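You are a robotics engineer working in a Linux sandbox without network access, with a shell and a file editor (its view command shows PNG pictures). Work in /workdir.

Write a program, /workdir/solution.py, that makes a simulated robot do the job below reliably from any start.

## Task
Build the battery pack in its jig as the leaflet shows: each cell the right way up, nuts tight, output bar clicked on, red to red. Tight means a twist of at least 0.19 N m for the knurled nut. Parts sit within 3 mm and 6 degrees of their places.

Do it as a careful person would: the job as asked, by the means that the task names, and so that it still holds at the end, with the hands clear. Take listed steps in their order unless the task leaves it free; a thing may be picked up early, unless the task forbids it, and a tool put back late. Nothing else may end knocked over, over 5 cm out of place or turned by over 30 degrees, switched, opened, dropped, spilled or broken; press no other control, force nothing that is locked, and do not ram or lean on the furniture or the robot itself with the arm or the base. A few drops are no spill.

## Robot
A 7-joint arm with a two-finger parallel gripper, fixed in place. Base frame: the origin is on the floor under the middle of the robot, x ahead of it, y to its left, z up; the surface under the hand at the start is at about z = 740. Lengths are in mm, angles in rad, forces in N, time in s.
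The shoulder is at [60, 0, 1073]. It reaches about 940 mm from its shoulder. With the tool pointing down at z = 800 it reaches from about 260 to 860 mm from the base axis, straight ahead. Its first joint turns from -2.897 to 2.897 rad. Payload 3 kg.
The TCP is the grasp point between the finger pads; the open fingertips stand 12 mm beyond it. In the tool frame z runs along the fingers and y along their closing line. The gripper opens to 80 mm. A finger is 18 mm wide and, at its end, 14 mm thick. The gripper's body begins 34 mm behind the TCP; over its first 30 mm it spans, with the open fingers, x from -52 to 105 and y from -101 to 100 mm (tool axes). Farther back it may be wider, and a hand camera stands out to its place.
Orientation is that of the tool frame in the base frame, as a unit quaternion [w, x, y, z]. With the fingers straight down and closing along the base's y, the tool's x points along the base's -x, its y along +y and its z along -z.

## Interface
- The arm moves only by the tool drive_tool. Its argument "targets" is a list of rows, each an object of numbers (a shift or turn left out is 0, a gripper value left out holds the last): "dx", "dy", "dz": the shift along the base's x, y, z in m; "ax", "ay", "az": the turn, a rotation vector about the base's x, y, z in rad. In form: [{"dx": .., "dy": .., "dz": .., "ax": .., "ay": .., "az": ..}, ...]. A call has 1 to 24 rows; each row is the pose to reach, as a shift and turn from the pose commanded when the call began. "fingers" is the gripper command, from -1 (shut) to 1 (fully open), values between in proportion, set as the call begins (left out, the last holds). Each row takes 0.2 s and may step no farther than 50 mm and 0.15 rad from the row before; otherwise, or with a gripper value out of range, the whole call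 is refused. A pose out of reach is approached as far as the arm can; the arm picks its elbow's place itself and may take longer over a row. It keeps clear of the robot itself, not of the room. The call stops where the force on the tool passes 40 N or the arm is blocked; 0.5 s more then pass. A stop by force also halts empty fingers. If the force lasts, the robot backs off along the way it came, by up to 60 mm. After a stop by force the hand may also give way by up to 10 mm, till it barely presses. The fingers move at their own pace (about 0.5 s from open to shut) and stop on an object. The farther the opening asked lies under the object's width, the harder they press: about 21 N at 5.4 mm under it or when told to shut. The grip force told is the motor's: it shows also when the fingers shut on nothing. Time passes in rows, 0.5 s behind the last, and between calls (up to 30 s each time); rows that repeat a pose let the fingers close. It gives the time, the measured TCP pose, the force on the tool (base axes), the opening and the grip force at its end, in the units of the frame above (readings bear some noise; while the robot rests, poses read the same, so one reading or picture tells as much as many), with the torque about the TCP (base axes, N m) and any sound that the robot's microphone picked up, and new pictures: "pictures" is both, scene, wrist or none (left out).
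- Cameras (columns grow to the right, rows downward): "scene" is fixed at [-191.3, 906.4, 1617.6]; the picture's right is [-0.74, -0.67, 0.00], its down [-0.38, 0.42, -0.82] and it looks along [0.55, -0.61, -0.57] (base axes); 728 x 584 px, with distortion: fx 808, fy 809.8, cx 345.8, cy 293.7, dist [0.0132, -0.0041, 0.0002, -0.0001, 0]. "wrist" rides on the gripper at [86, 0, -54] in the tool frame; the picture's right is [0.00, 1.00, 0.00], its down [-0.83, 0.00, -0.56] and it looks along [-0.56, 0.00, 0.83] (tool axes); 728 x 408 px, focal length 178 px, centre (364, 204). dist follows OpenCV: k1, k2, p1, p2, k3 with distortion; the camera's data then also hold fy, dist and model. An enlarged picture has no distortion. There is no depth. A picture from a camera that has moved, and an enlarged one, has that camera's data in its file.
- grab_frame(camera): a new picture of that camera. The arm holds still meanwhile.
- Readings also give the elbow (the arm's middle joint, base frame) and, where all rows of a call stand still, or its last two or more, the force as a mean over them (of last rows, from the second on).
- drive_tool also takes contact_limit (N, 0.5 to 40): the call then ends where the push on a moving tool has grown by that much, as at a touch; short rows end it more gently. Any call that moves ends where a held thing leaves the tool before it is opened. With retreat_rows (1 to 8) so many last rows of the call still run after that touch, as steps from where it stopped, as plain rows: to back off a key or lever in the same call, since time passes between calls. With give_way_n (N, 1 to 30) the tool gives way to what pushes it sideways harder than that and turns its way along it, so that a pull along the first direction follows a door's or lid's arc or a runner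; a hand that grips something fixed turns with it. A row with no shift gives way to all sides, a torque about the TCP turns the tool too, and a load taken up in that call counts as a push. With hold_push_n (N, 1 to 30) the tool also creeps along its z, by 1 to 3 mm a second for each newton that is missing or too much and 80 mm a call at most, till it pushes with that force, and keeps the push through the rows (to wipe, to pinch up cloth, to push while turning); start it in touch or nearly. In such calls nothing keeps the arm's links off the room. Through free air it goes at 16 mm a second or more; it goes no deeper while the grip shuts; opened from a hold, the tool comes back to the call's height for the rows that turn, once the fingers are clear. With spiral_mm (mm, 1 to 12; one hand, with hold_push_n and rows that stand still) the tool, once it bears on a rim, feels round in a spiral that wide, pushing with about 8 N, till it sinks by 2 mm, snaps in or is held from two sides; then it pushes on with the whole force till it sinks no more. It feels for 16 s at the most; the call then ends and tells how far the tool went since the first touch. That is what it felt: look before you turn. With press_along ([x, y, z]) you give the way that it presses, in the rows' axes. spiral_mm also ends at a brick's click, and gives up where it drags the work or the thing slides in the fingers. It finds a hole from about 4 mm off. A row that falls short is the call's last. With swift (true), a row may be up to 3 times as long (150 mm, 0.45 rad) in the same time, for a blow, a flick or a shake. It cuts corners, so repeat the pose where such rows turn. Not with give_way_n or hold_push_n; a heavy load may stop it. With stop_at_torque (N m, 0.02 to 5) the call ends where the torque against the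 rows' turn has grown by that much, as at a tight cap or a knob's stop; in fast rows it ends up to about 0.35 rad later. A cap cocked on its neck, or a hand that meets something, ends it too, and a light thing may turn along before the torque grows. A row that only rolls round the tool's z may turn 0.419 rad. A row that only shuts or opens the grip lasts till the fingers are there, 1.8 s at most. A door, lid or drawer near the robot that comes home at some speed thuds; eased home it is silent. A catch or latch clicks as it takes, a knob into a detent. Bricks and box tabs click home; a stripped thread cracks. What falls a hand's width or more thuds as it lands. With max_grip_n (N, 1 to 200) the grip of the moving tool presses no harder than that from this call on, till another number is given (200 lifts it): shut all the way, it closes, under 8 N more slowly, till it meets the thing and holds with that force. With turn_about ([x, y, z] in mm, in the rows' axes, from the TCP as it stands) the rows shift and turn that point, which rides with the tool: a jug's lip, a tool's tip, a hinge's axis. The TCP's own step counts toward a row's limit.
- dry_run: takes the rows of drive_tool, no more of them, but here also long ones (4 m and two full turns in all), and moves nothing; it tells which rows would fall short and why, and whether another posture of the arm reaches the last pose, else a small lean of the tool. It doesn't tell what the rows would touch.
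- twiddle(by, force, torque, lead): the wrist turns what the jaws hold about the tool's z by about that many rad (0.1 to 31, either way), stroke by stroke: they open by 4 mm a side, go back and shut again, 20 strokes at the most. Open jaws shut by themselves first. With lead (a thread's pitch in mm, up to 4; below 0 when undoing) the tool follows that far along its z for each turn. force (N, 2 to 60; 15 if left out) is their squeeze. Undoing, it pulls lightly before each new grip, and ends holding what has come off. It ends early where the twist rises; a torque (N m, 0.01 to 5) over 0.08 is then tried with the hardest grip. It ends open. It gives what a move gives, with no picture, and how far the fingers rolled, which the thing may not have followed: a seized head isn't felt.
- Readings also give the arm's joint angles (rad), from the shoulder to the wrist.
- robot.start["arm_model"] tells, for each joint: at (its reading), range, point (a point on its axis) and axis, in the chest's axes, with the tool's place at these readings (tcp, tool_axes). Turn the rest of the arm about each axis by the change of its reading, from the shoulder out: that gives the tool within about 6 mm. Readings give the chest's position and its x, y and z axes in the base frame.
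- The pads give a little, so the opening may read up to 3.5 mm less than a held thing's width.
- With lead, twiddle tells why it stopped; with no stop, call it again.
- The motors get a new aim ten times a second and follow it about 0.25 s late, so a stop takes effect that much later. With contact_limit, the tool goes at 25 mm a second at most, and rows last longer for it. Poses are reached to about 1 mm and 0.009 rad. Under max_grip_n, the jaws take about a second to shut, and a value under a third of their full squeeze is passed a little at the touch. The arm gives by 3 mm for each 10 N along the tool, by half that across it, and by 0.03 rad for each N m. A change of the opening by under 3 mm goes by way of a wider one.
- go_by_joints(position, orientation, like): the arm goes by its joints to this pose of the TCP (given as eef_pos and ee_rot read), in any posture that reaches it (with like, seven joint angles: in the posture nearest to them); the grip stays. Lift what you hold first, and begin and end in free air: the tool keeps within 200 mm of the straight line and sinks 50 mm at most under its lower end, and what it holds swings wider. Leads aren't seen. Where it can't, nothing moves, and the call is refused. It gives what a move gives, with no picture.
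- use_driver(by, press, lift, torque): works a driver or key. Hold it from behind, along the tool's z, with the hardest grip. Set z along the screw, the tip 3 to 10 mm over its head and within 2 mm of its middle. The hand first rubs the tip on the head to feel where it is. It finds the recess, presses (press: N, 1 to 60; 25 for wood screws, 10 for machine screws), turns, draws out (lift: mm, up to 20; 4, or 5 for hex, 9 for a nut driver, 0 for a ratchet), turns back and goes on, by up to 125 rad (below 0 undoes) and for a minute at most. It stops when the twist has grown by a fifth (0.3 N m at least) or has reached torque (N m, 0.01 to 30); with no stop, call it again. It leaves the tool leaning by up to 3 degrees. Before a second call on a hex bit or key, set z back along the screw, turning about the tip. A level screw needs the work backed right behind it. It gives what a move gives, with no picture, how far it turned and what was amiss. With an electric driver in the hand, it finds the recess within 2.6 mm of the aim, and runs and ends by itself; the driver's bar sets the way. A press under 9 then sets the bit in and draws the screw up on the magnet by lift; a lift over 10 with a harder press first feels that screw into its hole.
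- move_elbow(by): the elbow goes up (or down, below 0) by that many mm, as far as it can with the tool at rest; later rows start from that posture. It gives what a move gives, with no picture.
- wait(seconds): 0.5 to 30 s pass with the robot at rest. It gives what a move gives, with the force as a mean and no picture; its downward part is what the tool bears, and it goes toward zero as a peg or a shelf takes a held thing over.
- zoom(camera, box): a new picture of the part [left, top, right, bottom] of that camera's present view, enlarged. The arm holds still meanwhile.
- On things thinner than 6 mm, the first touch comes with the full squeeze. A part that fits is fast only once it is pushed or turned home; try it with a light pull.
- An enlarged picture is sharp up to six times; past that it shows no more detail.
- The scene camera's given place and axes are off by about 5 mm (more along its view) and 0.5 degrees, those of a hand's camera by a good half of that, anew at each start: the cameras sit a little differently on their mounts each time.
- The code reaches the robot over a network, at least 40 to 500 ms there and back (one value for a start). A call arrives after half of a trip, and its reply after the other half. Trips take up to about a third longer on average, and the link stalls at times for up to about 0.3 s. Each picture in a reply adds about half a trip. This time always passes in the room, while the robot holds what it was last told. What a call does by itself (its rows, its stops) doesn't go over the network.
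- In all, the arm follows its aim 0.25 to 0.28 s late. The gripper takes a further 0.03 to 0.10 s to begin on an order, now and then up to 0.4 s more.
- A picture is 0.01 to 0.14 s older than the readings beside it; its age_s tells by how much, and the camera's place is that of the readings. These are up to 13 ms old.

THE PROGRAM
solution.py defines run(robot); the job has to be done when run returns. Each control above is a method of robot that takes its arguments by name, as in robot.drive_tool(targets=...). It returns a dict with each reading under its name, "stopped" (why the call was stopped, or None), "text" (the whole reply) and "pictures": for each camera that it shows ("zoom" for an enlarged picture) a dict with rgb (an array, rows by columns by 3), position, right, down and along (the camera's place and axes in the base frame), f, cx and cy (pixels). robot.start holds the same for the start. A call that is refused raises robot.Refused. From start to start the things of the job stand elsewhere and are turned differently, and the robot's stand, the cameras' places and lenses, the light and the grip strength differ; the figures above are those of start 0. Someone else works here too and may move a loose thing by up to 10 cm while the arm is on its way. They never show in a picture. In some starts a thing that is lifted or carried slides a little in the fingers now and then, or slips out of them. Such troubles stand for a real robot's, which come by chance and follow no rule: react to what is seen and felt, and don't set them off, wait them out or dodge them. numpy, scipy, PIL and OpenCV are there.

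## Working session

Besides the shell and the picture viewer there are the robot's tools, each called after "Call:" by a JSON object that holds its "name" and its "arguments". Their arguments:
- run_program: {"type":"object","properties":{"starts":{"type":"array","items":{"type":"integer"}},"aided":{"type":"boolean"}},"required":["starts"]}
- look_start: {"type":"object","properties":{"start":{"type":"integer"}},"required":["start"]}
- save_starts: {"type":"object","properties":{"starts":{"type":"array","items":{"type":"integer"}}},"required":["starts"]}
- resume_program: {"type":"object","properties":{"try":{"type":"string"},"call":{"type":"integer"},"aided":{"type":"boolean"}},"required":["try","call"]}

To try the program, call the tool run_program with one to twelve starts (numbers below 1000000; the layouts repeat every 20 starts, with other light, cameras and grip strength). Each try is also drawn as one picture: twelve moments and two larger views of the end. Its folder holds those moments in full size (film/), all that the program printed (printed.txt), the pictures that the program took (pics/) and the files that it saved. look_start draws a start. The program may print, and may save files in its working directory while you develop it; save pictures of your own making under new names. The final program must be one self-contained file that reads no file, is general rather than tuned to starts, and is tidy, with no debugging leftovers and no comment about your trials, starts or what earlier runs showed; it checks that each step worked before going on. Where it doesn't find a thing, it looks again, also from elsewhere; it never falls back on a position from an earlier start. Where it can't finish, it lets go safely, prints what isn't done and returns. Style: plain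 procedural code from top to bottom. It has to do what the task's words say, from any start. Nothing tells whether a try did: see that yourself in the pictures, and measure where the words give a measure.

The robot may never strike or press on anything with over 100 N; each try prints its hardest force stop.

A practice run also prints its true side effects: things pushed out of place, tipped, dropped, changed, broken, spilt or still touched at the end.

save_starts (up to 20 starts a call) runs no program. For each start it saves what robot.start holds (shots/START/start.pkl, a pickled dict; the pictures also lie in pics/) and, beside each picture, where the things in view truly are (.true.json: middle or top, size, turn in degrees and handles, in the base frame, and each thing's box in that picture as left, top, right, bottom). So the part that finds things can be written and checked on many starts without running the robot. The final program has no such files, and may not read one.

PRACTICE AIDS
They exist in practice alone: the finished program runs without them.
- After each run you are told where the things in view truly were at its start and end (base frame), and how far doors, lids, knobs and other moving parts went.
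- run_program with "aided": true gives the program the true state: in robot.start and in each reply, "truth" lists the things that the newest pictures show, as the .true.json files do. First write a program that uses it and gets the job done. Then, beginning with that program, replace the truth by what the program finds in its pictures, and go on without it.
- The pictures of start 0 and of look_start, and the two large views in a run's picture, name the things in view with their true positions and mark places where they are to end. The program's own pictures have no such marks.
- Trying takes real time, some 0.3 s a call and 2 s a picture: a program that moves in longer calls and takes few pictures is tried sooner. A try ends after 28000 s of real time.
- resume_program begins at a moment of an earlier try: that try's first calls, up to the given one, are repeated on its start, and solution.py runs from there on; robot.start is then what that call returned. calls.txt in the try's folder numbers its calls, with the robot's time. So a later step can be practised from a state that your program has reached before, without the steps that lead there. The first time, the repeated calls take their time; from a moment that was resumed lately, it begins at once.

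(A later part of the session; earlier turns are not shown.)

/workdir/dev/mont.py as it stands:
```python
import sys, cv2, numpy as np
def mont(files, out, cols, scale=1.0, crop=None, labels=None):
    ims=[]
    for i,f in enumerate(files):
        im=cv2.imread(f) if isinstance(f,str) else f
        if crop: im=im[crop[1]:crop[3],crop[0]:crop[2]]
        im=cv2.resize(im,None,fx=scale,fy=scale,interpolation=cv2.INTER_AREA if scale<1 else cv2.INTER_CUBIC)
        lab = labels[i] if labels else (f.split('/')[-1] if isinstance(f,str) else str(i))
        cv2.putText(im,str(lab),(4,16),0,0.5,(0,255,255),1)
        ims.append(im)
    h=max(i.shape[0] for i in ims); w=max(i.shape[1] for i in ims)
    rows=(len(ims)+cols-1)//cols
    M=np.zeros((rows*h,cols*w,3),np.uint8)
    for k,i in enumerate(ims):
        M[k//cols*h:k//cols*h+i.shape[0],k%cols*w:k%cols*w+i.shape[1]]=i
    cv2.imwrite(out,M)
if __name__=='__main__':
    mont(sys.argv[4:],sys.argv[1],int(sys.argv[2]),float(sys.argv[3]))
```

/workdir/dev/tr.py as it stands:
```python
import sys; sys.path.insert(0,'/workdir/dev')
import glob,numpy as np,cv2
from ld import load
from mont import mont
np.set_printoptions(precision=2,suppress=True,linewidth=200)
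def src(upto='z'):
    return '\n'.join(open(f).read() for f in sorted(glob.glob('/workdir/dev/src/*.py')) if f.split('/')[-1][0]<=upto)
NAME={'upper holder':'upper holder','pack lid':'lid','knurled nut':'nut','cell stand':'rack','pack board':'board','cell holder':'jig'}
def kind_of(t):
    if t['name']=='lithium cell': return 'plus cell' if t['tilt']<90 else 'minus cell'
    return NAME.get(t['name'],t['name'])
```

```bash
cd /workdir; cat dev/src/e_look.py dev/src/f_plan.py
```

```text
# ---------------------------------------------------------------- looking

def snap(rig, box):
    picture = rig.robot.zoom(camera="wrist", box=[int(side) for side in box])["pictures"]["zoom"]
    if rig.gain is None:
        rig.gain = np.float32(PALETTE["table"][0] / np.median(picture["rgb"].reshape(-1, 3), axis=0))
    view = make_view(picture, camera_pose(picture) @ rig.mount, rig.gain)
    view["hand"] = (rig.tool, [block(rectangle(*half[:2], *middle[:2]), middle[2] - half[2], middle[2] + half[2])
                               for middle, half in hand_boxes(rig.gap)[:7]])
    return view


def snap_at(rig, kind, pose, margin):
    """An enlarged picture that holds the thing and a margin round it."""
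    lens = {"pose": rig.tool @ rig.lens, "f": rig.focal, "centre": np.array([364, 204])}
    corners = mapped(pose, SHAPES[kind]["corners"])
    spots = pixels(lens, corners)
    room = margin * rig.focal / np.linalg.norm(corners.mean(0) - lens["pose"][:3, 3])
    half = lens["centre"] * np.clip(((np.ptp(spots, axis=0) / 2 + room) / lens["centre"]).max(), 0.18, 1)
    middle = np.clip((spots.min(0) + spots.max(0)) / 2, half, 2 * lens["centre"] - half)
    return snap(rig, np.r_[middle - half, middle + half].round())


def refit(rig, views, thing, pose, leeway, **options):
    """Fits a thing to the views from a first pose, leaving out what fingers and neighbours hide."""
    near = [(other["pose"], [solid for solid in SHAPES[other["kind"]]["solids"] if solid["opaque"]])
            for other in rig.things if other is not thing and apart(other["pose"], pose) < 170]
    for view in views:
        view["blockers"] = [view["hand"], *near]
    return fit(views, thing["kind"], pose, leeway, **options)


def levelled(kind, pose):
    pivot = mapped(pose, SHAPES[kind]["anchor"])
    return frame(pivot) @ swing(pose[:3, 2], UP) @ frame(-pivot) @ pose


def end_for_end(kind):
    """The half turn that swaps the ends of the output bar, or top and foot of another thing."""
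    return spin(180) if kind == "output bar" else frame((0, 0, SHAPES[kind]["height"])) @ spin(180, (1, 0, 0))


def ends_swapped(views, kind, pose):
    """Whether the red end of a cell or of the output bar is not the one that the pose says."""
    if kind == "output bar":
        spot, red = ring(4, 22.3, 40.5), True
    elif "cell" in kind:
        spot, red = ring(8, 35 + np.copysign(33, pose[2, 2])), (pose[2, 2] > 0) == (kind == "plus cell")
    else:
        return False
    points = mapped(pose, spot[:, :3])
    return (share_of(views, "red", points[points[:, 2] > points[:, 2].mean() - 1]) > 0.35) != red


def pin_down(rig, views, thing):
    """Finds a loose thing's full pose near where it is thought to be; tells whether it is there."""
    kind, pose = thing["kind"], thing["pose"]
    starts, leeway = [pose], [6, 6, 6, 0.3, 0.3, 0.3]
    if SHAPES[kind]["span"] < 45:
        tilts = np.vstack([np.zeros((1, 7)), ring(0.35, 0, count=6), ring(0.7, 0, count=8)])[:, :3]
        for base in [levelled(kind, pose)] + [pose] * int(pose[2, 2] < 0.4):
            starts += list(nudged(base, mapped(pose, SHAPES[kind]["anchor"]), np.c_[0 * tilts, tilts]))
        starts += [levelled(kind, pose) @ end_for_end(kind)] * (kind == "nut")
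    best = refit(rig, views, thing, pose, leeway)
    for start in starts:
        if best[0] < 0.86:
            start = climb(views, kind, start, [4, 4, 4, 0.02, 0.02, 0.05])[1]
            best = max(best, refit(rig, views, thing, start, leeway), key=first)
    if best[1][2, 2] > 0.99:
        level = refit(rig, views, thing, levelled(kind, best[1]), [2, 2, 2, 0.002, 0.002, 0.1])
        best = level if level[0] > best[0] - 0.03 else best
    agreement, pose = best
    thing["pose"] = pose @ end_for_end(kind) if ends_swapped(views, kind, pose) else pose
    return agreement > 0.75 or agreement > 0.55 and likeness(views, kind, thing["pose"][None])[0] > 0.35


def circle_jig(rig, jig):
    """Close pictures of the jig from all round."""
    views, ahead = [], bearing(jig["pose"][:3, 3])
    for heading, lean, distance in ((0, -25, 200), (-90, 0, 165), (0, 22, 185), (90, 0, 165), (180, -22, 180)):
        travel(rig, within_reach(hand_pose(jig["pose"][:3, 3], ahead + heading, lean) @ frame((0, 0, -distance))))
        views.append(snap_at(rig, "jig", jig["pose"], 5))
    return views


def calibrate(rig, jig, views):
    """Works out from views of the jig both its pose and how the camera sits on the hand."""
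    leeway = np.array([10, 10, 10, 0.002, 0.002, 0.1, 3, 3, 3, 0.006, 0.006, 0.006])
    drift = np.zeros(12)
    for rough in (True, False, False):
        pivot, equations = jig["pose"][:3, 3], []
        for view in views:
            pose = climb([view], "jig", jig["pose"], [4, 4, 2, 0, 0, 0.03])[1] if rough else jig["pose"]
            agreement, pose = refit(rig, [view], jig, pose, [4, 4, 4, 0.01, 0.01, 0.05])
            rows, offsets, found, _ = edge_equations(view, "jig", pose, 0.5, pivot)
            shift = np.r_[mapped(pose @ inverse(jig["pose"]), pivot) - pivot, turn_between(jig["pose"], pose)]
            pull, axes = rows[:, :3], view["pose"][:3, :3]
            lever = rows[:, 3:] + np.cross(pivot - view["pose"][:3, 3], pull)
            if agreement > 0.6:
                equations.append(np.c_[rows, -pull @ axes, -lever @ axes, offsets + rows @ shift][found])
        if len(equations) < 5:
            raise Setback("the jig was not seen well enough")
        equations = np.vstack(equations)
        step = robust_step(equations[:, :12], equations[:, 12], 0.7, np.diag(leeway ** -2), drift)
        drift, correction = drift + step, frame(step[6:9], step[9:])
        jig["pose"], rig.mount = nudged(jig["pose"], pivot, step[None, :6])[0], rig.mount @ correction
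        for view in views:
            view["pose"] = view["pose"] @ correction
    rig.table = jig["pose"][2, 3]


def overview(rig, attempt):
    """Pictures of the whole table, taken from somewhat other places at each attempt."""
    aside, views = (0, 9, -9)[attempt % 3], []
    for distance, degrees in ((500, -24), (640, -25), (640, 8), (640, 40), (500, 38), (480, 7)):
        pose = hand_pose(polar(distance, degrees + aside, 1080), degrees + aside, -12)
        if views:
            move(rig, pose)
        else:
            unwind(rig, pose)
            set_fingers(rig, 80)
        views.append(snap(rig, (121, 0, 607, 272)))
    return views


def map_table(rig, views):
    """Notes the outline of the table top, where it is not bare, and where the wooden board lies."""
    grid = np.moveaxis(np.mgrid[100:1200:5, -800:900:5, 0:1], 0, -1) + (0, 0, rig.table)
    bare = cv2.medianBlur(np.uint8(share_of(views, "table", grid) > 0.5), 3)
    labels = cv2.connectedComponents(cv2.morphologyEx(bare, cv2.MORPH_OPEN, np.ones((9, 9))))[1]
    if not labels.any():
        raise Setback("the table is not to be seen")
    rig.area = ConvexHull(grid[labels == np.bincount(labels[labels > 0]).argmax()][:, 0, :2]).equations
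    rig.covered = grid[bare == 0][:, 0]
    wood = cv2.medianBlur(np.uint8(share_of(views, "wood", grid + 6 * UP) > 0.4), 5)
    rig.board = grid[wood > 0][:, 0] + 6 * UP


def find_leaflet(rig, views):
    """Finds the leaflet behind the jig by its white margin against the table."""
    patches = [("white", line((7, -205, 12), (7, 205, 12), 16)), ("table", line((-14, -205, 0), (-14, 205, 0), 16)),
               ("white", np.vstack([line((5, y, 9), (50, y, 88), 6) for y in (-200, 200)])),
               ("table", np.vstack([line((5, y, 0), (60, y, 0), 6) for y in (-228, 228)]))]
    x, y, heading = np.mgrid[100:450:12, -250:251:20, -0.5:0.51:0.06].reshape(3, -1)
    origin = rig.jig["pose"][:3, 3]
    poses = nudged(frame(origin), origin, np.c_[x, y, np.zeros((len(x), 3)), heading])
    scores = np.prod([share_of(views, colour, placed(poses, patch[:, :3])) for colour, patch in patches], axis=0)
    leaflet = {"kind": "leaflet", "fixed": False}
    fits = [refit(rig, views, leaflet, pose, [10, 15, 0.1, 1e-3, 1e-3, 0.05], search=16)
            for pose in poses[np.argsort(-scores)[:5]]]
    agreement, leaflet["pose"] = max(fits, key=first)
    if agreement > 0.45:
        rig.things.append(leaflet)


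def lying(kind, degrees, height, axis=None):
    """The thing tipped over by so many degrees, its lowest point at that height."""
    corners = SHAPES[kind]["corners"]
    length, width, _ = np.ptp(corners, axis=0)
    pose = spin(degrees, np.eye(3)[int(length < width + 1)] if axis is None else axis)
    return raised(pose, height - mapped(pose, corners)[:, 2].min())


def middle_of(thing):
    return mapped(thing["pose"], SHAPES[thing["kind"]]["middle"])


def cloud_of(things):
    clouds = [mapped(thing["pose"], SHAPES[thing["kind"]]["cloud"]) for thing in things]
    return np.vstack([np.zeros((0, 3)), *clouds])


def plausible(rig, thing):
    """Whether a thing can be there: not a picture on the leaflet, and not within another thing."""
    middle = middle_of(thing)
    body = 0.7 * cloud_of([thing]) + 0.3 * middle
    for other in rig.things:
        back = inverse(other["pose"])
        x, y, _ = mapped(back, middle)
        if other["kind"] == "leaflet" and x > 0 and abs(y) < 225:
            return False
        points = np.insert(mapped(back, [middle] if other["fixed"] else body), 3, 1, axis=1)
        solids = [] if other["kind"] == "rack" else SHAPES[other["kind"]]["solids"]
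        if any((points @ solid["planes"].T).max(1).min() < 0 for solid in solids):
            return False
    return body[:, 2].min() > rig.table - 5


def candidates(rig, views, kind, rests, wobble):
    """Things of a kind that the views may show resting in the given ways, each with its merit."""
    hints = [hint for degrees, height in rests
             for hint in hunt(views, kind, lying(kind, degrees, rig.table + height), rig.area, 10)]
    spread, finds = SHAPES[kind]["span"] / 25 + 1.5, []
    for _, pose in sorted(hints, key=first, reverse=True):
        thing = {"kind": kind, "pose": pose, "fixed": False}
        if len(finds) < 6 + len(rests) and plausible(rig, thing):
            score, pose = climb(views, kind, pose, [spread, spread, 4, wobble, wobble, 0.1])
            leeway = [2 * spread, 2 * spread, 3, 0.01 + wobble, 0.01 + wobble, 0.05]
            agreement, thing["pose"] = refit(rig, views, thing, pose, leeway, search=2 * spread)
            finds.append((min(agreement, score + 0.25) + score / 2, thing))
    return finds


def survey(rig, views):
    """Finds all that is not yet in the jig: first as it usually stands, then as it may have fallen."""
    rig.things = [thing for thing in rig.things if thing["fixed"] or apart(thing["pose"], rig.jig["pose"]) < 90]
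    map_table(rig, views)
    find_leaflet(rig, views)
    for kind, count, usual, tips in INVENTORY:
        missing, finds = count - sum(thing["kind"] == kind for thing in rig.things), []
        searches = [(1.05, 0, [(0, usual)]), (1.0, 0.12, list(product(tips, (1, 14)))),
                    (0.8, 0.12, list(product(tips, range(28, 95, 15))))]
        for needed, wobble, rests in searches:
            finds += candidates(rig, views, kind, rests, wobble) if missing > 0 else []
            for merit, thing in sorted(finds, key=first, reverse=True):
                if missing > 0 and merit > needed and plausible(rig, thing):
                    rig.things.append(thing)
                    missing -= 1


def forget(rig, thing):
    rig.things = [other for other in rig.things if other is not thing]


def inspect(rig, thing):
    """Looks at a thing from two sides; gives the views."""
    middle, views = middle_of(thing), []
    distance = np.clip(radius(middle) + 30, 400, 810)
    for side in sorted((-1, 1), key=lambda side: side * (bearing(middle) - bearing(rig.tool[:3, 3]))):
        ahead = bearing(middle) + side * np.degrees(45 / distance)
        lean = np.clip((distance - 740) / 4.5, 0, 16)
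        pose = hand_pose(polar(distance, ahead, rig.table + 250), ahead, lean)
        travel(rig, within_reach(pose @ spin(side * 25)))
        views.append(snap_at(rig, thing["kind"], thing["pose"], 60))
    if not pin_down(rig, views, thing):
        forget(rig, thing)
        raise Setback(f"the {thing['kind']} is not where it was seen")
    return views

# ---------------------------------------------------------------- choosing where the hand goes

ALL_ROUND, ACROSS, ALONG = range(0, 360, 15), (0, 180), (90, 270)
CELL_GRIPS = [(21, (0, 0, 58), ALL_ROUND, (7.2,), 0), (21, (0, 0, 12), range(0, 360, 30), (7.2,), 15)]
BAR_GRIPS = [(11.8, (0, 0, 16), ALL_ROUND, (6, 8), 0), (64, (0, 0, 3), ACROSS, (3, 9.5), 8)]

# Ways to hold each part: the width, the spot between the pads, the headings, how far the TCP may
# stay behind that spot, and how much the grip is disliked.
GRIPS = {
    "plus cell": CELL_GRIPS, "minus cell": CELL_GRIPS, "red bus bar": BAR_GRIPS, "black bus bar": BAR_GRIPS,
    "blue bus bar": BAR_GRIPS + [(64, (x, 0, 3), ACROSS, (3,), 8) for x in (16, -16)],
    "upper holder": [(72, (x, 0, 9), ACROSS, (9,), abs(x) / 20) for x in (0, 20, -20, 40, -40)]
    + [(34, (x, 0, 7), ACROSS, (9,), 4) for x in (72, -72)] + [(56, (0, 0, 17), ALONG, (8.8,), 3)],
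    "lid": [(72, (x, 0, 2.5), ACROSS, (7.5, 10.2), abs(x) / 20) for x in (0, 20, -20, 40, -40)]
    + [(34, (x, 0, 2.5), ACROSS, (7.5, 10.2), 4) for x in (72, -72)],
    "nut": [(24.8, (0, 0, 9.5), ALL_ROUND, (5.5, 8.5), 0)],
    "output bar": [(26, (x, 0, 12), ACROSS, (7,), abs(x) / 8) for x in (0, 25, -25)]
    + [(17, (0, 0, 26), ALONG, (7.5, 10), 8)]}
AMPLE = 7


def clearance(pose, opening, cloud):
    """How near the hand comes to the points on its way straight down to the pose."""
    corners = mapped(pose, hand_corners(opening))
    cloud = cloud[((cloud > corners.min(0) - AMPLE) & (cloud < corners.max(0) + AMPLE)).all(1)]
    local, up, room = mapped(inverse(pose), cloud), pose[2, :3], AMPLE
    for middle, half in hand_boxes(opening):
        for rise in (0, 7, 15, 25, 40, 60, 85):
            room = (abs(local - rise * up - middle) - half).max(1).min(initial=room)
    return room


def best_option(rig, options, close, around):
    """Of options (dislike, hand pose, opening, ...), the best that reaches and is clear, or None.

    The hand must miss the table and the points `close`, and keep as far as it can from those `around`.
    """
    best, top = None, -np.inf
    for option in sorted(options, key=first):
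        dislike, hand, opening = option[:3]
        if AMPLE - dislike <= top:
            break
        if (mapped(hand, hand_corners(opening))[:, 2].min() > rig.table + 0.2 and reachable(hand)
                and reachable(aloft(rig, hand)) and clearance(hand, opening, close) > 0.2):
            room = clearance(hand, opening, around)
            if room > 1.2 and room - dislike > top:
                best, top = option, room - dislike
    return best


def awkwardness(hand):
    lean, roll = angle(hand[:3, 2], -UP), abs(90 - angle(hand[:3, 1], UP))
    return 0.04 * lean + 0.08 * roll + abs(twist(hand) - 45) / 200


def squared(thing):
    """The pose of a round thing, spun so that its y axis is level and, if it stands, across the arm."""
    pose = thing["pose"].copy()
    if SHAPES[thing["kind"]]["repeat"] == 0:
        axis = pose[:3, 2]
        toward = axis if abs(axis[2]) < 0.995 else pose[:3, 3] - SHOULDER
        ahead = unit(np.cross(np.cross(UP, toward), axis))
        pose[:3, :2] = np.c_[ahead, np.cross(axis, ahead)]
    return pose


def plan_grasp(rig, thing):
    """Gives the hand's pose in the thing's frame, the opening to come with and the width to hold."""
    thing["pose"], options = squared(thing), []
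    for width, spot, headings, distances, dislike in GRIPS[thing["kind"]]:
        for heading, distance in product(headings, distances):
            over = thing["pose"] @ hand_pose(spot, heading)
            plumb = np.degrees(np.arctan2(over[2, 0], -over[2, 2]))
            for pitch in [0] + [plumb + lean for lean in (0, 10, -10, 20, -20, 30, -30, 45, -45)]:
                hand = thing["pose"] @ hand_pose(spot, heading, pitch) @ frame((0, 0, -distance))
                if angle(hand[:3, 2], -UP) < 52:
                    failures = sum(np.abs(hand - tried)[:3, :3].max() < 0.3 and apart(hand, tried) < 4
                                   for tried in rig.failed)
                    cost = (dislike + 0.12 * angle(hand[:3, 2], -thing["pose"][:3, 2]) + awkwardness(hand)
                            + 3 * failures + (distance - distances[0]) / 2)
                    options += [(cost, hand, min(80, width + 12), width), (cost + 2, hand, min(80, width + 7), width)]
    others = [other for other in rig.things if other is not thing]
    best = best_option(rig, options, np.vstack([cloud_of([thing]), rig.board]), cloud_of(others))
    if not best:
        raise Setback(f"the hand cannot get at the {thing['kind']}")
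    return inverse(thing["pose"]) @ best[1], best[2], best[3]


def plan_place(rig, goals, steepest):
    """Of the poses that the held thing may take, the most upright one that suits the hand, or None."""
    hands, opening = goals @ inverse(rig.held["grip"]), min(80, rig.held["width"] + 7)
    options = [(0.3 * angle(goal[:3, 2], UP) + awkwardness(hand), hand, opening, goal)
               for hand, goal in zip(hands, goals) if angle(hand[:3, 2], -UP) < steepest]
    best = best_option(rig, options, rig.board, cloud_of(rig.things))
    return best[3] if best else None


def free_spots(rig):
    """Spots on the bare table, well clear of everything and within easy reach, the best first."""
    spots = np.array([polar(distance, degrees, rig.table)
                      for distance in range(400, 700, 25) for degrees in range(-45, 52, 3)])
    taken = cKDTree(np.vstack([cloud_of(rig.things), rig.covered])[:, :2])
    room = taken.query(spots[:, :2])[0] - SHAPES[rig.held["kind"]]["span"]
    return spots[np.argsort(np.linalg.norm(spots - rig.tool[:3, 3], axis=1) / 30 - np.minimum(room, 80))]


def plan_put_down(rig):
    """A pose for the held thing just over the bare table, as upright as the grip allows."""
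    kind, spots = rig.held["kind"], free_spots(rig)
    closing = unit(rig.held["grip"][1, :3] * (1, 1, 0))
    tips = (0, 90, -90) if "cell" in kind else range(-120, 121, 15)
    goals = [frame(spot) @ spin(heading) @ lying(kind, tip, 3, closing)
             for spot in spots[:12:4] for heading in range(0, 360, 30) for tip in tips]
    goal = plan_place(rig, np.array(goals), 76)
    if goal is None:
        goal = rig.tool @ rig.held["grip"]
        goal[:2, 3] = spots[0, :2]
        goal = raised(goal, rig.table + 10 - mapped(goal, SHAPES[kind]["corners"])[:, 2].min())
    return goal
```

```bash
cd /workdir; cat dev/src/g_act.py dev/src/h_run.py; echo ------; cat dev/debug.py
```

```text
# ---------------------------------------------------------------- handling the parts

def look_in_hand(rig):
    """Measures how the held thing sits in the fingers now; tells whether it could."""
    thing, axes = rig.held, rig.tool[:3, :3]
    pose = rig.tool @ thing["grip"]
    view = snap_at(rig, thing["kind"], pose, 10)
    leeway = np.array([1.5, 0.7, 0.8, 0.015, 0.03, 0.03])
    agreement, found = refit(rig, [view], thing, pose, leeway, axes=axes)
    for spread in (2, 5, 9):
        if agreement < 0.8:
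            start = climb([view], thing["kind"], pose, [spread, 0.3, spread, 0.01, spread / 30, 0.03], axes)[1]
            other = refit(rig, [view], thing, start, leeway * (3, 1, 5, 1, 4, 2), axes=axes)
            agreement, found = max((agreement + 0.03, found), other, key=first)
    if agreement > 0.55:
        thing["grip"] = inverse(rig.tool) @ found
    return agreement > 0.55


def pick(rig, thing, views):
    kind = thing["kind"]
    grasp, opening, width = plan_grasp(rig, thing)
    rig.failed.append(thing["pose"] @ grasp)
    hover = raised(thing["pose"] @ grasp, 40)
    travel(rig, hover)
    settle(rig, hover, 1.5)
    view, leeway = snap_at(rig, kind, thing["pose"], 15), [1, 1, 1, 0.02, 0.02, 0.02]
    agreement, pose = refit(rig, [view], thing, thing["pose"], leeway)
    if agreement < 0.5 or apart(pose, thing["pose"]) > 3:
        raise Setback(f"the {kind} is no longer where it was")
    thing["pose"] = refit(rig, [*views, view], thing, thing["pose"], leeway)[1]
    target = thing["pose"] @ grasp
    set_fingers(rig, opening)
    settle(rig, raised(target, 40), 1.5)
    if feel(rig, raised(target, 2), 5, pace=5)["stopped"]:
        raise Setback(f"something is in the way at the {kind}")
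    settle(rig, target, 0.8)
    set_fingers(rig, 0)
    miss = (inverse(rig.tool) @ target)[:3, 3] * (1, 0, 1)
    thing.update(grip=frame(miss) @ inverse(grasp), width=width)
    rig.held = thing
    forget(rig, thing)
    check_hold(rig)
    if feel(rig, raised(rig.tool, 25), 20, pace=5)["stopped"]:
        release(rig)
        raise Setback(f"the {kind} is stuck")
    rig.failed.pop()


def release(rig):
    """Opens the fingers where they are and draws them up."""
    thing, rig.held = rig.held, None
    thing["pose"] = rig.tool @ thing["grip"]
    rig.things.append(thing)
    set_fingers(rig, thing["width"] + 7)
    feel(rig, raised(rig.tool, 25), 10, pace=5)


def put_down(rig):
    """Sets the held thing on the bare table, and upright if the grip allows."""
    move(rig, within_reach(aloft(rig, rig.tool)))
    look_in_hand(rig)
    goal = plan_put_down(rig)
    travel(rig, aloft(rig, goal @ inverse(rig.held["grip"])))
    look_in_hand(rig)
    target = goal @ inverse(rig.held["grip"])
    move(rig, raised(target, 25))
    feel(rig, raised(target, -15), 4, pace=3)
    release(rig)


def height_over(rig, goal):
    return (rig.tool @ rig.held["grip"])[2, 3] - goal[2, 3]


def clicked_home(rig, reply):
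    """Whether the held part has snapped on: by the sound, or else by a light pull."""
    return "snap" in reply["text"] or bool(feel(rig, raised(rig.tool, 4), 4, pace=1)["stopped"])


def insert(rig, goal, depth, push, slack):
    """Lowers the held thing onto its seat, which begins `depth` above the goal, and lets it go."""
    kind = rig.held["kind"]
    for attempt in range(4):
        travel(rig, aloft(rig, goal @ inverse(rig.held["grip"])))
        if not look_in_hand(rig) or angle(rig.held["grip"][:3, 2], -UP) > 40:
            raise Setback(f"the {kind} does not sit well in the fingers")
        target, force = goal @ inverse(rig.held["grip"]), push + 2 * attempt
        settle(rig, aloft(rig, target), 1.5)
        reply = feel(rig, raised(target, depth + 4), 5, pace=5)
        if not reply["stopped"]:
            settle(rig, raised(target, depth + 3), 0.5)
            reply = feel(rig, raised(target, -6), force)
        if slack < height_over(rig, goal) < depth + 2:
            reply = drive(rig, [rig.tool] * 4, hold_push_n=force + 2, spiral_mm=3, press_along=[0, 0, -1])
            check_hold(rig)
        if height_over(rig, goal) < slack and (kind != "output bar" or clicked_home(rig, reply)):
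            release(rig)
            return
        feel(rig, raised(rig.tool, depth + 5), 15, pace=4)
    raise Setback(f"the {kind} does not go onto its seat")


def look_back(rig, thing):
    """Measures where a thing just let go of has come to rest; tells whether it was seen."""
    move(rig, aloft(rig, rig.tool))
    set_fingers(rig, 80)
    view = snap_at(rig, thing["kind"], thing["pose"], 25)
    agreement, pose = refit(rig, [view], thing, thing["pose"], [0.5, 0.5, 2, 0.02, 0.02, 0.02])
    if agreement > 0.55:
        thing["pose"] = pose
    return agreement > 0.55 and not ends_swapped([view], thing["kind"], pose)


def seated(thing, goals, slack):
    corners = SHAPES[thing["kind"]]["corners"]
    errors = mapped(thing["pose"], corners) - placed(goals, corners)
    level = abs(errors[..., 2]).max(1) < slack + 0.5
    centred = np.linalg.norm(errors[..., :2], axis=2).max(1) < 3 + 1.5 * (len(goals) > 2)
    return (level & centred).any()


def recover(rig, attempt):
    """Frees the hand and looks at the whole table anew."""
    if rig.held:
        put_down(rig)
    survey(rig, overview(rig, attempt))


def install(rig, kind, seat, depth, push, slack):
    """Brings a part of that kind to its seat, given in the jig's frame; gives the part."""
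    goals = rig.jig["pose"] @ [frame(seat) @ spin(turn) for turn in range(0, 360, SHAPES[kind]["repeat"] or 15)]
    rig.failed, lost = [], False
    for attempt in range(12):
        try:
            if lost:
                recover(rig, attempt)
            lost, loose = False, [thing for thing in rig.things if thing["kind"] == kind and not thing["fixed"]]
            if not loose:
                raise Setback(f"no {kind} is to be seen")
            thing = min(loose, key=lambda thing: apart(thing["pose"], goals[0]))
            views = inspect(rig, thing)
            if not seated(thing, goals, slack):
                pick(rig, thing, views)
                goal = plan_place(rig, goals, 33)
                if goal is None:
                    put_down(rig)
                    continue
                insert(rig, goal, depth, push, slack)
                if not look_back(rig, thing) or not seated(thing, goals, slack):
                    continue
            thing["fixed"] = True
            return thing
        except Setback as setback:
            print(f"Trying again: {setback}.")
            lost = True
    raise Setback(f"the {kind} could not be put in")


def measure_nut(rig, nut):
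    """Finds how high the nut sits on its stud; gives the room between it and the lid."""
    view = snap_at(rig, "nut", nut["pose"], 12)
    fits = [refit(rig, [view], nut, raised(nut["pose"], rise), [0.3, 0.3, 3, 0.01, 0.01, 0.01]) for rise in (0, -3, 3)]
    agreement, pose = max(fits, key=first)
    if agreement < 0.5:
        raise Setback("the nut is not seen on its stud")
    nut["pose"] = raised(nut["pose"], pose[2, 3] - nut["pose"][2, 3])
    return nut["pose"][2, 3] - rig.table - LID_TOP


def twiddle(rig, nut, turn, squeeze):
    """Turns the nut between the open fingers down by at most `turn` rad; tells whether it came tight."""
    top = mapped(nut["pose"], [0, 0, 15])
    settle(rig, hand_pose(top, attitude(rig.tool)[6]), 0.6)
    reply = note(rig, rig.robot.twiddle(by=float(min(turn, 31)), force=squeeze, torque=TIGHT + 0.11, lead=1))
    nut["pose"] = raised(nut["pose"], rig.tool[2, 3] - top[2])
    reason = reply["stopped"] or ""
    figures = re.findall(r"([\d.]+) N m", reason)
    return "torque asked" in reason or bool(figures) and float(figures[-1]) >= TIGHT + 0.02


def screw(rig, nut, tighten):
    """Runs the nut down its stud until it is just clear of the lid, or on until it is tight."""
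    top = mapped(nut["pose"], [0, 0, 15])
    hand, tight = hand_pose(top, bearing(top) + 45), False
    travel(rig, raised(hand, 25))
    set_fingers(rig, 37)
    settle(rig, raised(hand, 25), 1.0)
    if feel(rig, hand, 5, pace=4)["stopped"]:
        raise Setback("something is in the way at the nut")
    for _ in range(12):
        room = measure_nut(rig, nut)
        if room < 1.2 and (tight or not tighten):
            feel(rig, raised(rig.tool, 25), 10, pace=5)
            unwind(rig, raised(hand, 160))
            return
        tight = twiddle(rig, nut, (room - 0.5) * 2 * np.pi, 15) if room > 1.2 else twiddle(rig, nut, 10, 60)
    raise Setback("the nut does not come tight")


def fasten(rig, stud, tighten):
    """Puts a nut on the stud unless one is on it, and screws it down."""
    seat = (stud, 0, LID_TOP + 3)
    for attempt in range(3):
        nut = rig.nuts.get(stud) or install(rig, "nut", seat, depth=11, push=8, slack=5.5)
        nut["pose"] = rig.jig["pose"] @ frame((stud, 0, nut["pose"][2, 3] - rig.table))
        try:
            screw(rig, nut, tighten)
            rig.nuts[stud] = nut
            return
        except Setback as setback:
            print(f"Trying again: {setback}.")
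            nut["fixed"], rig.nuts[stud] = False, None
            recover(rig, attempt)
    raise Setback("a nut could not be screwed on")

# ---------------------------------------------------------------- the job

def find_jig(rig):
    """Finds the jig, sets the camera right by it, and then finds all the rest."""
    for attempt in range(3):
        try:
            views = overview(rig, attempt)
            map_table(rig, views)
            hints = hunt(views, "jig", frame((0, 0, rig.table)), rig.area, 3)
            score, pose = max((climb(views, "jig", pose, [6, 6, 0, 0, 0, 0.1]) for _, pose in hints),
                              key=first, default=(0, None))
            if score < 0.55:
                raise Setback("the jig is not to be seen")
            rig.jig = {"kind": "jig", "pose": pose, "fixed": True}
            rig.things = [rig.jig]
            calibrate(rig, rig.jig, views + circle_jig(rig, rig.jig))
            survey(rig, views)
            return
        except Setback as setback:
            print(f"Trying again: {setback}.")
    raise Setback("the jig was not found")


def build(rig, steps):
    """Does the leaflet's steps, taking each off the list once it is checked."""
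    find_jig(rig)
    for number, (x, y) in enumerate(HOLES):
        install(rig, "minus cell" if number // 2 % 2 else "plus cell", (x, y, 10), depth=17, push=10, slack=2)
    steps.pop(0)
    install(rig, "upper holder", (0, 0, 66), depth=40, push=10, slack=2)
    steps.pop(0)
    for colour, x in zip(("black", "blue", "red"), PINS):
        install(rig, f"{colour} bus bar", (x, 0, 80), depth=5, push=6, slack=1.5)
    steps.pop(0)
    install(rig, "lid", (0, 0, LID_TOP - 5), depth=21, push=10, slack=2)
    steps.pop(0)
    for stud, tighten in zip(STUDS * 2, (False, True, True, True)):
        fasten(rig, stud, tighten)
    steps.pop(0)
    install(rig, "output bar", (0, 0, 92), depth=16, push=14, slack=1.5)
    steps.pop(0)


def clear_hand(rig):
    """Puts down what is held and lifts the hand away from the work."""
    for _ in range(3):
        try:
            if rig.held:
                put_down(rig)
            move(rig, within_reach(aloft(rig, rig.tool)), within_reach(aloft(rig, rig.tool, 260)))
            return
        except (Setback, rig.robot.Refused) as setback:
            print(f"The hand is not clear yet: {setback}.")


def run(robot):
    rig = SimpleNamespace(robot=robot, table=740.0, mount=np.eye(4), gain=None, things=[], held=None, nuts={})
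    note(rig, robot.start)
    picture = robot.start["pictures"]["wrist"]
    rig.lens, rig.focal = inverse(rig.tool) @ camera_pose(picture), picture["f"]
    steps = ["the cells", "the upper holder", "the bus bars", "the lid", "the nuts", "the output bar"]
    try:
        build(rig, steps)
        print("The battery pack is built.")
    except (Setback, robot.Refused) as setback:
        print(f"Stopped: {setback}. Not done: {', '.join(steps)}.")
    clear_hand(rig)
------

# ================================================================ debug wrapper
import time as _time, pickle as _pickle, traceback as _tb
np.set_printoptions(precision=2, suppress=True, linewidth=200)
_D = SimpleNamespace(fits=[], n=0, truth=[], t0=_time.time(), calls=0, log=open('log.txt', 'w'), clock=0, rig=None, spent={})
def _log(*a):
    print(f'[{_D.calls} {_D.clock:.0f}s]', *a, file=_D.log, flush=True)
_SKIP = ('chest', 'elbow', 'clock', 'eef_pos', 'ee_rot', 'wrist_force', 'ft_torque', 'finger_gap', 'grasp_force', 'joint', 'mean force', 'truth')
class _Robot:
    def __init__(self, robot):
        self._r = robot; self.start = robot.start; self.Refused = robot.Refused
    def __getattr__(self, name):
        def call(**kw):
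            t = _time.time(); r = getattr(self._r, name)(**kw); _D.spent[name] = _D.spent.get(name, 0) + _time.time() - t; _D.calls += 1; _D.clock = r.get('clock', _D.clock)
            if r.get('truth'): _D.truth = r['truth']
            extra = '|'.join(l for l in r['text'].split('\n') if l and not l.startswith(_SKIP))
            if name == 'zoom':
                _D.n += 1; r['pictures']['zoom']['n'] = _D.calls
            else:
                o = {k: v for k, v in kw.items() if k not in ('targets', 'like', 'position', 'orientation')}
                _log('    .', name[:5], len(kw.get('targets', [])), o, r.get('eef_pos'), 'F', r.get('wrist_force'), 'gap', r.get('finger_gap'), extra[:260])
            return r
        return call
_make_view = make_view
def make_view(picture, pose, gain):
    v = _make_view(picture, pose, gain); v['n'] = picture['n']; v['gain'] = gain; return v
_NAME = {'pack lid': 'lid', 'knurled nut': 'nut', 'cell stand': 'rack', 'pack board': 'board', 'cell holder': 'jig', 'lithium cell': 'cell'}
def _err(kind, pose):
    c = mapped(pose, SHAPES[kind]['middle'])
    T = [t for t in _D.truth if kind.endswith(_NAME.get(t['name'], t['name']))]
    if not T: return ''
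    t = min(T, key=lambda t: np.linalg.norm(c - t['centre']))
    return f"err {(c - t['centre']).round(1)} true tilt {t.get('tilt')} yaw {t.get('yaw')}"
def _show(kind, pose):
    return f"{pose[:3, 3].round(1)} tilt {angle(pose[:3, 2], UP):.1f} yaw {np.degrees(np.arctan2(pose[1, 0], pose[0, 0])):.1f} {_err(kind, pose)}"
_refit = refit
def refit(rig, views, thing, pose, leeway, **o):
    import sys
    who = sys._getframe(1).f_code.co_name
    a, p = _refit(rig, views, thing, pose, leeway, **o)
    _D.fits.append(dict(who=who, kind=thing['kind'], start=pose, pose=p, agree=a, leeway=leeway, o=o, tool=rig.tool, gap=rig.gap,
                        views=[{k: v[k] for k in ('n', 'pose', 'gain', 'f', 'centre', 'hand')} for v in views],
                        things=[(t['kind'], t['pose']) for t in rig.things if t is not thing]))
    _log('  fit', who, [v['n'] for v in views], thing['kind'], f'{a:.2f}', 'moved', (p - pose)[:3, 3].round(1), np.degrees(turn_between(pose, p)).round(1), _show(thing['kind'], p),
         f"score {thing['score']:.2f}" if who == 'survey' else '')
    return a, p
def _wrap(name, after=None):
    f = globals()[name]
    def g(rig, *a, **k):
        _log(name, *[x['kind'] if isinstance(x, dict) else x for x in a if isinstance(x, (dict, str, int, float, tuple))])
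        t = _time.time()
        try: r = f(rig, *a, **k)
        except Setback as e:
            _log('!!', name, e); raise
        if after: _log(name, '->', after(rig, r, *a), f'({_time.time() - t:.1f}s)')
        return r
    globals()[name] = g
def _hand(h): return f'{h[:3, 3].round(1)} twist {twist(h):.0f} lean {angle(h[:3, 2], -UP):.0f}'
_wrap('calibrate', lambda rig, r, jig: f"mount {rig.mount[:3, 3]} {turn_between(np.eye(4), rig.mount) * 1000} jig {_show('jig', jig['pose'])}")
_wrap('survey', lambda rig, r, v: len(rig.things))
_wrap('plan_grasp', lambda rig, r, t: f"at {r[0][:3, 3]} pitch {angle(r[0][:3, 2], -UP):.0f} open {r[1]} {_hand(t['pose'] @ r[0])}")
_wrap('plan_place', lambda rig, r, g: None if r is None else _hand(r @ inverse(rig.held['grip'])))
_wrap('look_in_hand', lambda rig, r: rig.held['grip'][:3, 3])
_wrap('measure_nut', lambda rig, r, n: f'{r:.2f}')
for _n in ('install', 'put_down', 'recover', 'insert', 'look_back', 'twiddle', 'pick'): _wrap(_n)
_height_over = height_over
def height_over(rig, goal):
    h = _height_over(rig, goal); _log('  height', f'{h:.2f}', 'off', ((rig.tool @ rig.held['grip']) - goal)[:2, 3]); return h
_settle = settle
def settle(rig, pose, tol):
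    c = _D.calls; _settle(rig, pose, tol); _log('  settled', _D.calls - c, (rig.tool - pose)[:3, 3].round(1), (1000 * turn_between(pose, rig.tool)).round())
_seated = seated
def seated(thing, goals, slack):
    r = _seated(thing, goals, slack); _log('  seated', r, (thing['pose'] - goals[0])[:3, 3].round(1)); return r
_run = run
def run(robot):
    try: _run(_Robot(robot))
    except Exception: print(_tb.format_exc()[-900:])
    finally:
        _pickle.dump(_D.fits, open('fits.pkl', 'wb'))
        print(f'calls {_D.calls} pictures {_D.n} clock {_D.clock:.0f} real {_time.time() - _D.t0:.0f} cpu {_time.process_time():.0f}', {k: round(v) for k, v in _D.spent.items()})
```

```bash
cd /workdir; cat dev/rv.py dev/sv.py dev/t_pin.py dev/t_survey.py dev/ld.py; ls runs | tail -30
```

```text
import sys,pickle,json,glob; sys.path.insert(0,'/workdir/dev')
from tr import *
from ld import load as ldata
exec(src('h'))
def rundir(r): return glob.glob(f'/workdir/runs/{r}')[0] if '_' in r else glob.glob(f'/workdir/runs/{r}_*')[0]
def fits(r): return pickle.load(open(rundir(r)+'/fits.pkl','rb'))
def picture(r,n):
    z=[int(l.split()[0]) for l in open(rundir(r)+'/calls.txt') if l.strip().endswith('zoom')]
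    f=sorted(glob.glob(f'{rundir(r)}/pics/*_zoom.png'),key=lambda f:int(f.split('/')[-1].split('_')[0]))
    if len(f)!=len(z): k=sorted({v['n'] for F in fits(r) for v in F['views']}); z=k if len(k)==len(f) else list(k)
    f=f[z.index(n)]; c=json.load(open(f[:-3]+'json')); c['rgb']=cv2.imread(f)[...,::-1].copy(); return c
def views_of(r,F):
    V=[]
    for v in F['views']:
        c=picture(r,v['n']); w=make_view(c,v['pose'],v['gain']); w['rgb']=c['rgb']; w['n']=v['n']
        w['hand']=v.get('hand',(np.eye(4),[])); V.append(w)
    return V
def rig_of(F):
    return SimpleNamespace(things=[dict(kind=k,pose=p,fixed=False) for k,p in F['things']],tool=F['tool'],gap=F['gap'],table=740.,failed=[],held=None)
def overlay(v,kind,pose,size=400,pad=14,bright=1.0):
    scale=float(np.clip(size/(np.ptp(pixels(v,mapped(pose,SHAPES[kind]['corners'])),axis=0).max()+2*pad),0.8,5))
    im=cv2.resize(np.clip(v['rgb'][...,::-1]*bright,0,255).astype(np.uint8),None,fx=scale,fy=scale,interpolation=cv2.INTER_CUBIC)
    P=edges_seen(kind,mapped(inverse(pose),v['pose'][:3,3]))[:,:3]
    U=(pixels(v,mapped(pose,P))+0.5)*scale-0.5
    for u in U: cv2.circle(im,tuple((u*16).astype(int)),22,(255,0,255),-1,cv2.LINE_AA,4)
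    lo=np.maximum(U.min(0)-pad*scale,0).astype(int); hi=(U.max(0)+pad*scale).astype(int)
    im=im[lo[1]:hi[1],lo[0]:hi[0]]; k=size/max(im.shape[:2])
    return cv2.resize(im,None,fx=k,fy=k,interpolation=cv2.INTER_AREA)
def best(r,who,kind=None,n=None):
    G={}
    for F in fits(r):
        key=tuple(v['n'] for v in F['views'])
        if F['who']==who and (kind is None or kind in F['kind']) and (n is None or n in key):
            key=(key,F['kind'],id(F) if who=='survey' else 0)
            if key not in G or F['agree']>G[key]['agree']: G[key]=F
    return list(G.values())
if __name__=='__main__':
    ims=[];lab=[]
    for spec in sys.argv[4:]:
        r,who,n=spec.split(':')
        for F in best(r,who,*((None,int(n)) if n.isdigit() else (n,))):
            for v in views_of(r,F):
                ims.append(overlay(v,F['kind'],F['pose'],float(sys.argv[3]))); lab.append(f"{v['n']} {F['agree']:.2f}")
    mont(ims,sys.argv[1],int(sys.argv[2]),1.0,labels=lab)
from rv import *
def survey_views(r,k=0):
    """six survey views of a run with the calibrated mount"""
    ns=[int(l.split()[0]) for l in open(rundir(r)+'/calls.txt') if l.strip().endswith('zoom')][:6]
    import os
    f=f'/workdir/dev/data/mount_{r}.p'
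    M=pickle.load(open(f,'rb')) if os.path.exists(f) else None
    S=[F for F in fits(r) if F['who']=='survey']
    V=[]
    for i,n in enumerate(ns):
        c=picture(r,n)
        g=np.float32(PALETTE["table"][0] / np.median(picture(r,ns[0])["rgb"].reshape(-1, 3), axis=0))
        v=make_view(c,camera_pose(c)@M if M is not None else S[0]['views'][i]['pose'] if S else camera_pose(c),g); v['hand']=(np.eye(4),[]); v['n']=n; v['rgb']=c['rgb']; V.append(v)
    return V,ldata(int(r.split('start')[1])%20)[1]
def layout_views(s,n=3):
    data,things=ldata(s)
    g=np.array(PALETTE['table'][0],np.float32)/np.median(np.vstack([c['rgb'].reshape(-1,3) for c in data[:3]]),0).astype(np.float32)
    V=[]
    for c in data[:n]:
        v=make_view(c,camera_pose(c),g); v['hand']=(np.eye(4),[]); v['rgb']=c['rgb']; V.append(v)
    return V,things
import sys,time,os; sys.path.insert(0,'/workdir/dev')
from t_survey import *
for r in sys.argv[1:]:
    V,T=survey_views(r); R=test(r,V,T); M=pickle.load(open(f'/workdir/dev/data/mount_{r}.p','rb'))
    seen=set(); out=[]
    for F in fits(r):
        key=tuple(v['n'] for v in F['views'])
        if F['who']!='pin_down' or key in seen: continue
        seen.add(key); W=views_of(r,F)
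        for v in W: v['pose']=camera_pose(picture(r,v['n']))@M
        c=[x for x in R.things if x['kind']==F['kind'] and apart(x['pose'],F['start'])<20]
        th=dict(kind=F['kind'],pose=c[0]['pose'] if c else F['start'],fixed=False); t0=time.time(); rig=rig_of(F)
        ok=pin_down(rig,W,th); a=refit(rig,W,th,th['pose'],[1e-3]*6,search=.5)[0]
        t=min((t for t in T if kind_of(t)==F['kind']),key=lambda t:np.linalg.norm(middle_of(th)-t['centre'])); e=np.linalg.norm(middle_of(th)-t['centre'])
        out.append(f"{F['kind'][:4]}{'' if ok else ' FAIL'} a{a*100:.0f} l{100*likeness(W,th['kind'],th['pose'][None])[0]:.0f} e{e:.1f} t{angle(th['pose'][:3,2],UP):.0f}/{t['tilt']%180} {time.time()-t0:.0f}s")
    print('; '.join(out))
import sys,time; sys.path.insert(0,'/workdir/dev')
from sv import *
import rv
LOG={}
_c=rv.candidates
def candidates(rig,views,kind,rests,wobble):
    F=_c(rig,views,kind,rests,wobble)
    for m,t in F: t['m']=m; t['w']=0 if not wobble else 1+(rests[0][1]>20); LOG.setdefault(kind,[]).append(t)
    return F
rv.candidates=candidates
def test(name,V,T):
    t0=time.time(); LOG.clear()
    rig=SimpleNamespace(things=[],table=740.); map_table(rig,V); sc,p=max((climb(V,'jig',p,[6,6,0,0,0,.1]) for _,p in hunt(V,'jig',frame((0,0,740)),rig.area,3)),key=first); rig.jig=dict(kind='jig',pose=p,fixed=True); rig.things=[rig.jig]; name+=f' jig {sc:.2f}'
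    survey(rig,V); out=[f'NO {k}' for k in('rack','leaflet') if not any(t['kind']==k for t in rig.things)]
    dist=lambda x:min(np.linalg.norm(middle_of(x)-t['centre']) for t in T if kind_of(t)==x['kind'])
    P=[x for x in rig.things if x['kind'] not in('jig','rack','leaflet')]
    out+=[f"FALSE {x['kind']} {middle_of(x).round()} {x['m']:.2f}" for x in P if dist(x)>12]
    out+=[f"pass{x['w']}:{x['kind']} d{dist(x):.0f} tilt {angle(x['pose'][:3,2],UP):.0f} {x['m']:.2f}" for x in P if dist(x)<=12 and x['w']]
    out+=[f"MISS {kind_of(t)} {t['centre']} tilt {t['tilt']}" for t in T if min([np.linalg.norm(middle_of(x)-t['centre']) for x in P if x['kind']==kind_of(t)]+[99])>12]
    worst=sorted((round(float(x['m']),2),x['kind']) for x in P)[:2]
    wf=sorted(((round(float(x['m']),2),k) for k,F in LOG.items() if k!='rack' for x in F if dist(x)>15 and plausible(rig,x)),reverse=True)[:2]
    print(name,f'{time.time()-t0:.0f}s board {len(rig.board)}',*out,'| worst',worst,'| false',wf,flush=True)
    return rig
if __name__=='__main__':
  for a in sys.argv[1:]:
    test(a,*(survey_views(a) if 'start' in a else layout_views(int(a))))
import pickle,cv2,numpy as np
def load(s):
    data,things=pickle.load(open(f'/workdir/dev/data/{s}.pkl','rb'))
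    for c in data:
        c['rgb']=cv2.imdecode(c['rgb'],1)
        for k in ('position','right','down','along'): c[k]=np.array(c[k],float)
    return data,things
012_start0
013_start0
014_start1
014_start2
015_start0
015_start10
015_start3
015_start4
015_start5
015_start6
015_start7
015_start8
015_start9
016_start11
016_start12
016_start13
016_start14
016_start15
016_start16
016_start17
016_start18
016_start19
017_start0
018_start0
019_start0
019_start1
019_start2
019_start3
019_start4
019_start5
```

```bash
cd /workdir; cat dev/tr.py | head -60; sed -i "s/for k,p in F\['things'\]\],tool/for k,p in F['things'] if k in SHAPES],tool/" dev/rv.py; export OMP_NUM_THREADS=1; (python3 dev/t_pin.py 019_start0 019_start1 019_start2 > /tmp/p1.txt 2>&1 &  python3 dev/t_pin.py 019_start3 019_start4 019_start5 > /tmp/p2.txt 2>&1; wait); cat /tmp/p1.txt /tmp/p2.txt
```

```text
import sys; sys.path.insert(0,'/workdir/dev')
import glob,numpy as np,cv2
from ld import load
from mont import mont
np.set_printoptions(precision=2,suppress=True,linewidth=200)
def src(upto='z'):
    return '\n'.join(open(f).read() for f in sorted(glob.glob('/workdir/dev/src/*.py')) if f.split('/')[-1][0]<=upto)
NAME={'upper holder':'upper holder','pack lid':'lid','knurled nut':'nut','cell stand':'rack','pack board':'board','cell holder':'jig'}
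def kind_of(t):
    if t['name']=='lithium cell': return 'plus cell' if t['tilt']<90 else 'minus cell'
    return NAME.get(t['name'],t['name'])
019_start0 jig 0.83 21s board 1425 pass1:nut d6 tilt 164 1.17 | worst [(1.17, 'nut'), (1.21, 'plus cell')] | false [(1.02, 'nut'), (0.89, 'nut')]
plus a91 l72 e1.2 t0/0 0s; plus a88 l65 e0.9 t0/0 0s; minu a93 l79 e1.0 t0/0 0s; minu a96 l82 e0.5 t0/0 0s; plus a90 l63 e1.1 t0/0 0s; plus a85 l83 e1.2 t0/0 0s; minu a95 l69 e1.3 t0/0 0s; minu a95 l78 e1.4 t0/0 0s; uppe a97 l91 e0.8 t0/0 0s; blac a99 l83 e1.2 t0/0 0s; blac a92 l82 e267.8 t0/0 0s; blue a96 l82 e1.3 t0/0 0s; blue a79 l83 e238.4 t1/0 1s; red  a98 l88 e0.9 t0/0 0s; lid a91 l97 e1.5 t0/0 0s; nut a92 l103 e0.8 t0/0 0s; nut a88 l77 e0.9 t38/38 0s; outp a92 l83 e1.1 t0/0 0s
019_start1 jig 0.90 10s board 1295 | worst [(1.14, 'nut'), (1.14, 'plus cell')] | false [(0.77, 'nut'), (0.77, 'nut')]
plus a90 l79 e0.8 t0/0 0s; plus a88 l67 e1.0 t0/0 0s; minu a96 l80 e1.2 t0/0 0s; minu a93 l80 e1.0 t0/0 0s; minu a96 l79 e1.0 t0/0 0s; plus a91 l68 e0.9 t0/0 0s; plus a90 l80 e1.0 t0/0 0s; minu a96 l80 e1.0 t0/0 0s; minu a98 l79 e1.2 t0/0 0s; uppe a96 l86 e0.7 t0/0 0s; blac a96 l85 e1.8 t0/0 0s; blac a59 l70 e2.9 t0/0 1s
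019_start2 jig 0.87 14s board 1253 pass1:red bus bar d1 tilt 19 1.30 | worst [(1.11, 'black bus bar'), (1.16, 'plus cell')] | false [(0.81, 'nut'), (0.81, 'black bus bar')]
plus a83 l78 e1.2 t0/0 1s; plus a87 l69 e1.4 t0/0 0s; minu a91 l81 e1.4 t0/0 0s; minu a92 l80 e1.3 t0/0 0s; plus a88 l66 e1.3 t0/0 0s; plus a85 l80 e1.0 t0/0 1s; plus a87 l69 e141.2 t0/0 0s; minu a92 l75 e2.2 t0/0 0s; minu a93 l78 e2.6 t0/0 0s; uppe a92 l91 e0.9 t0/0 0s; uppe a96 l87 e442.8 t0/0 0s; blac a92 l86 e1.1 t10/10 0s; blue a88 l82 e1.7 t0/0 0s
019_start3 jig 0.86 21s board 1238 pass1:output bar d6 tilt 2 1.08 pass1:black bus bar d6 tilt 0 1.13 | worst [(1.08, 'output bar'), (1.09, 'plus cell')] | false [(0.94, 'nut'), (0.87, 'nut')]
Traceback (most recent call last):
  File "/workdir/dev/t_pin.py", line 4, in <module>
    V,T=survey_views(r); R=test(r,V,T); M=pickle.load(open(f'/workdir/dev/data/mount_{r}.p','rb'))
                                                      ~~~~^^^^^^^^^^^^^^^^^^^^^^^^^^^^^^^^^^^^^^^
FileNotFoundError: [Errno 2] No such file or directory: '/workdir/dev/data/mount_019_start3.p'
```

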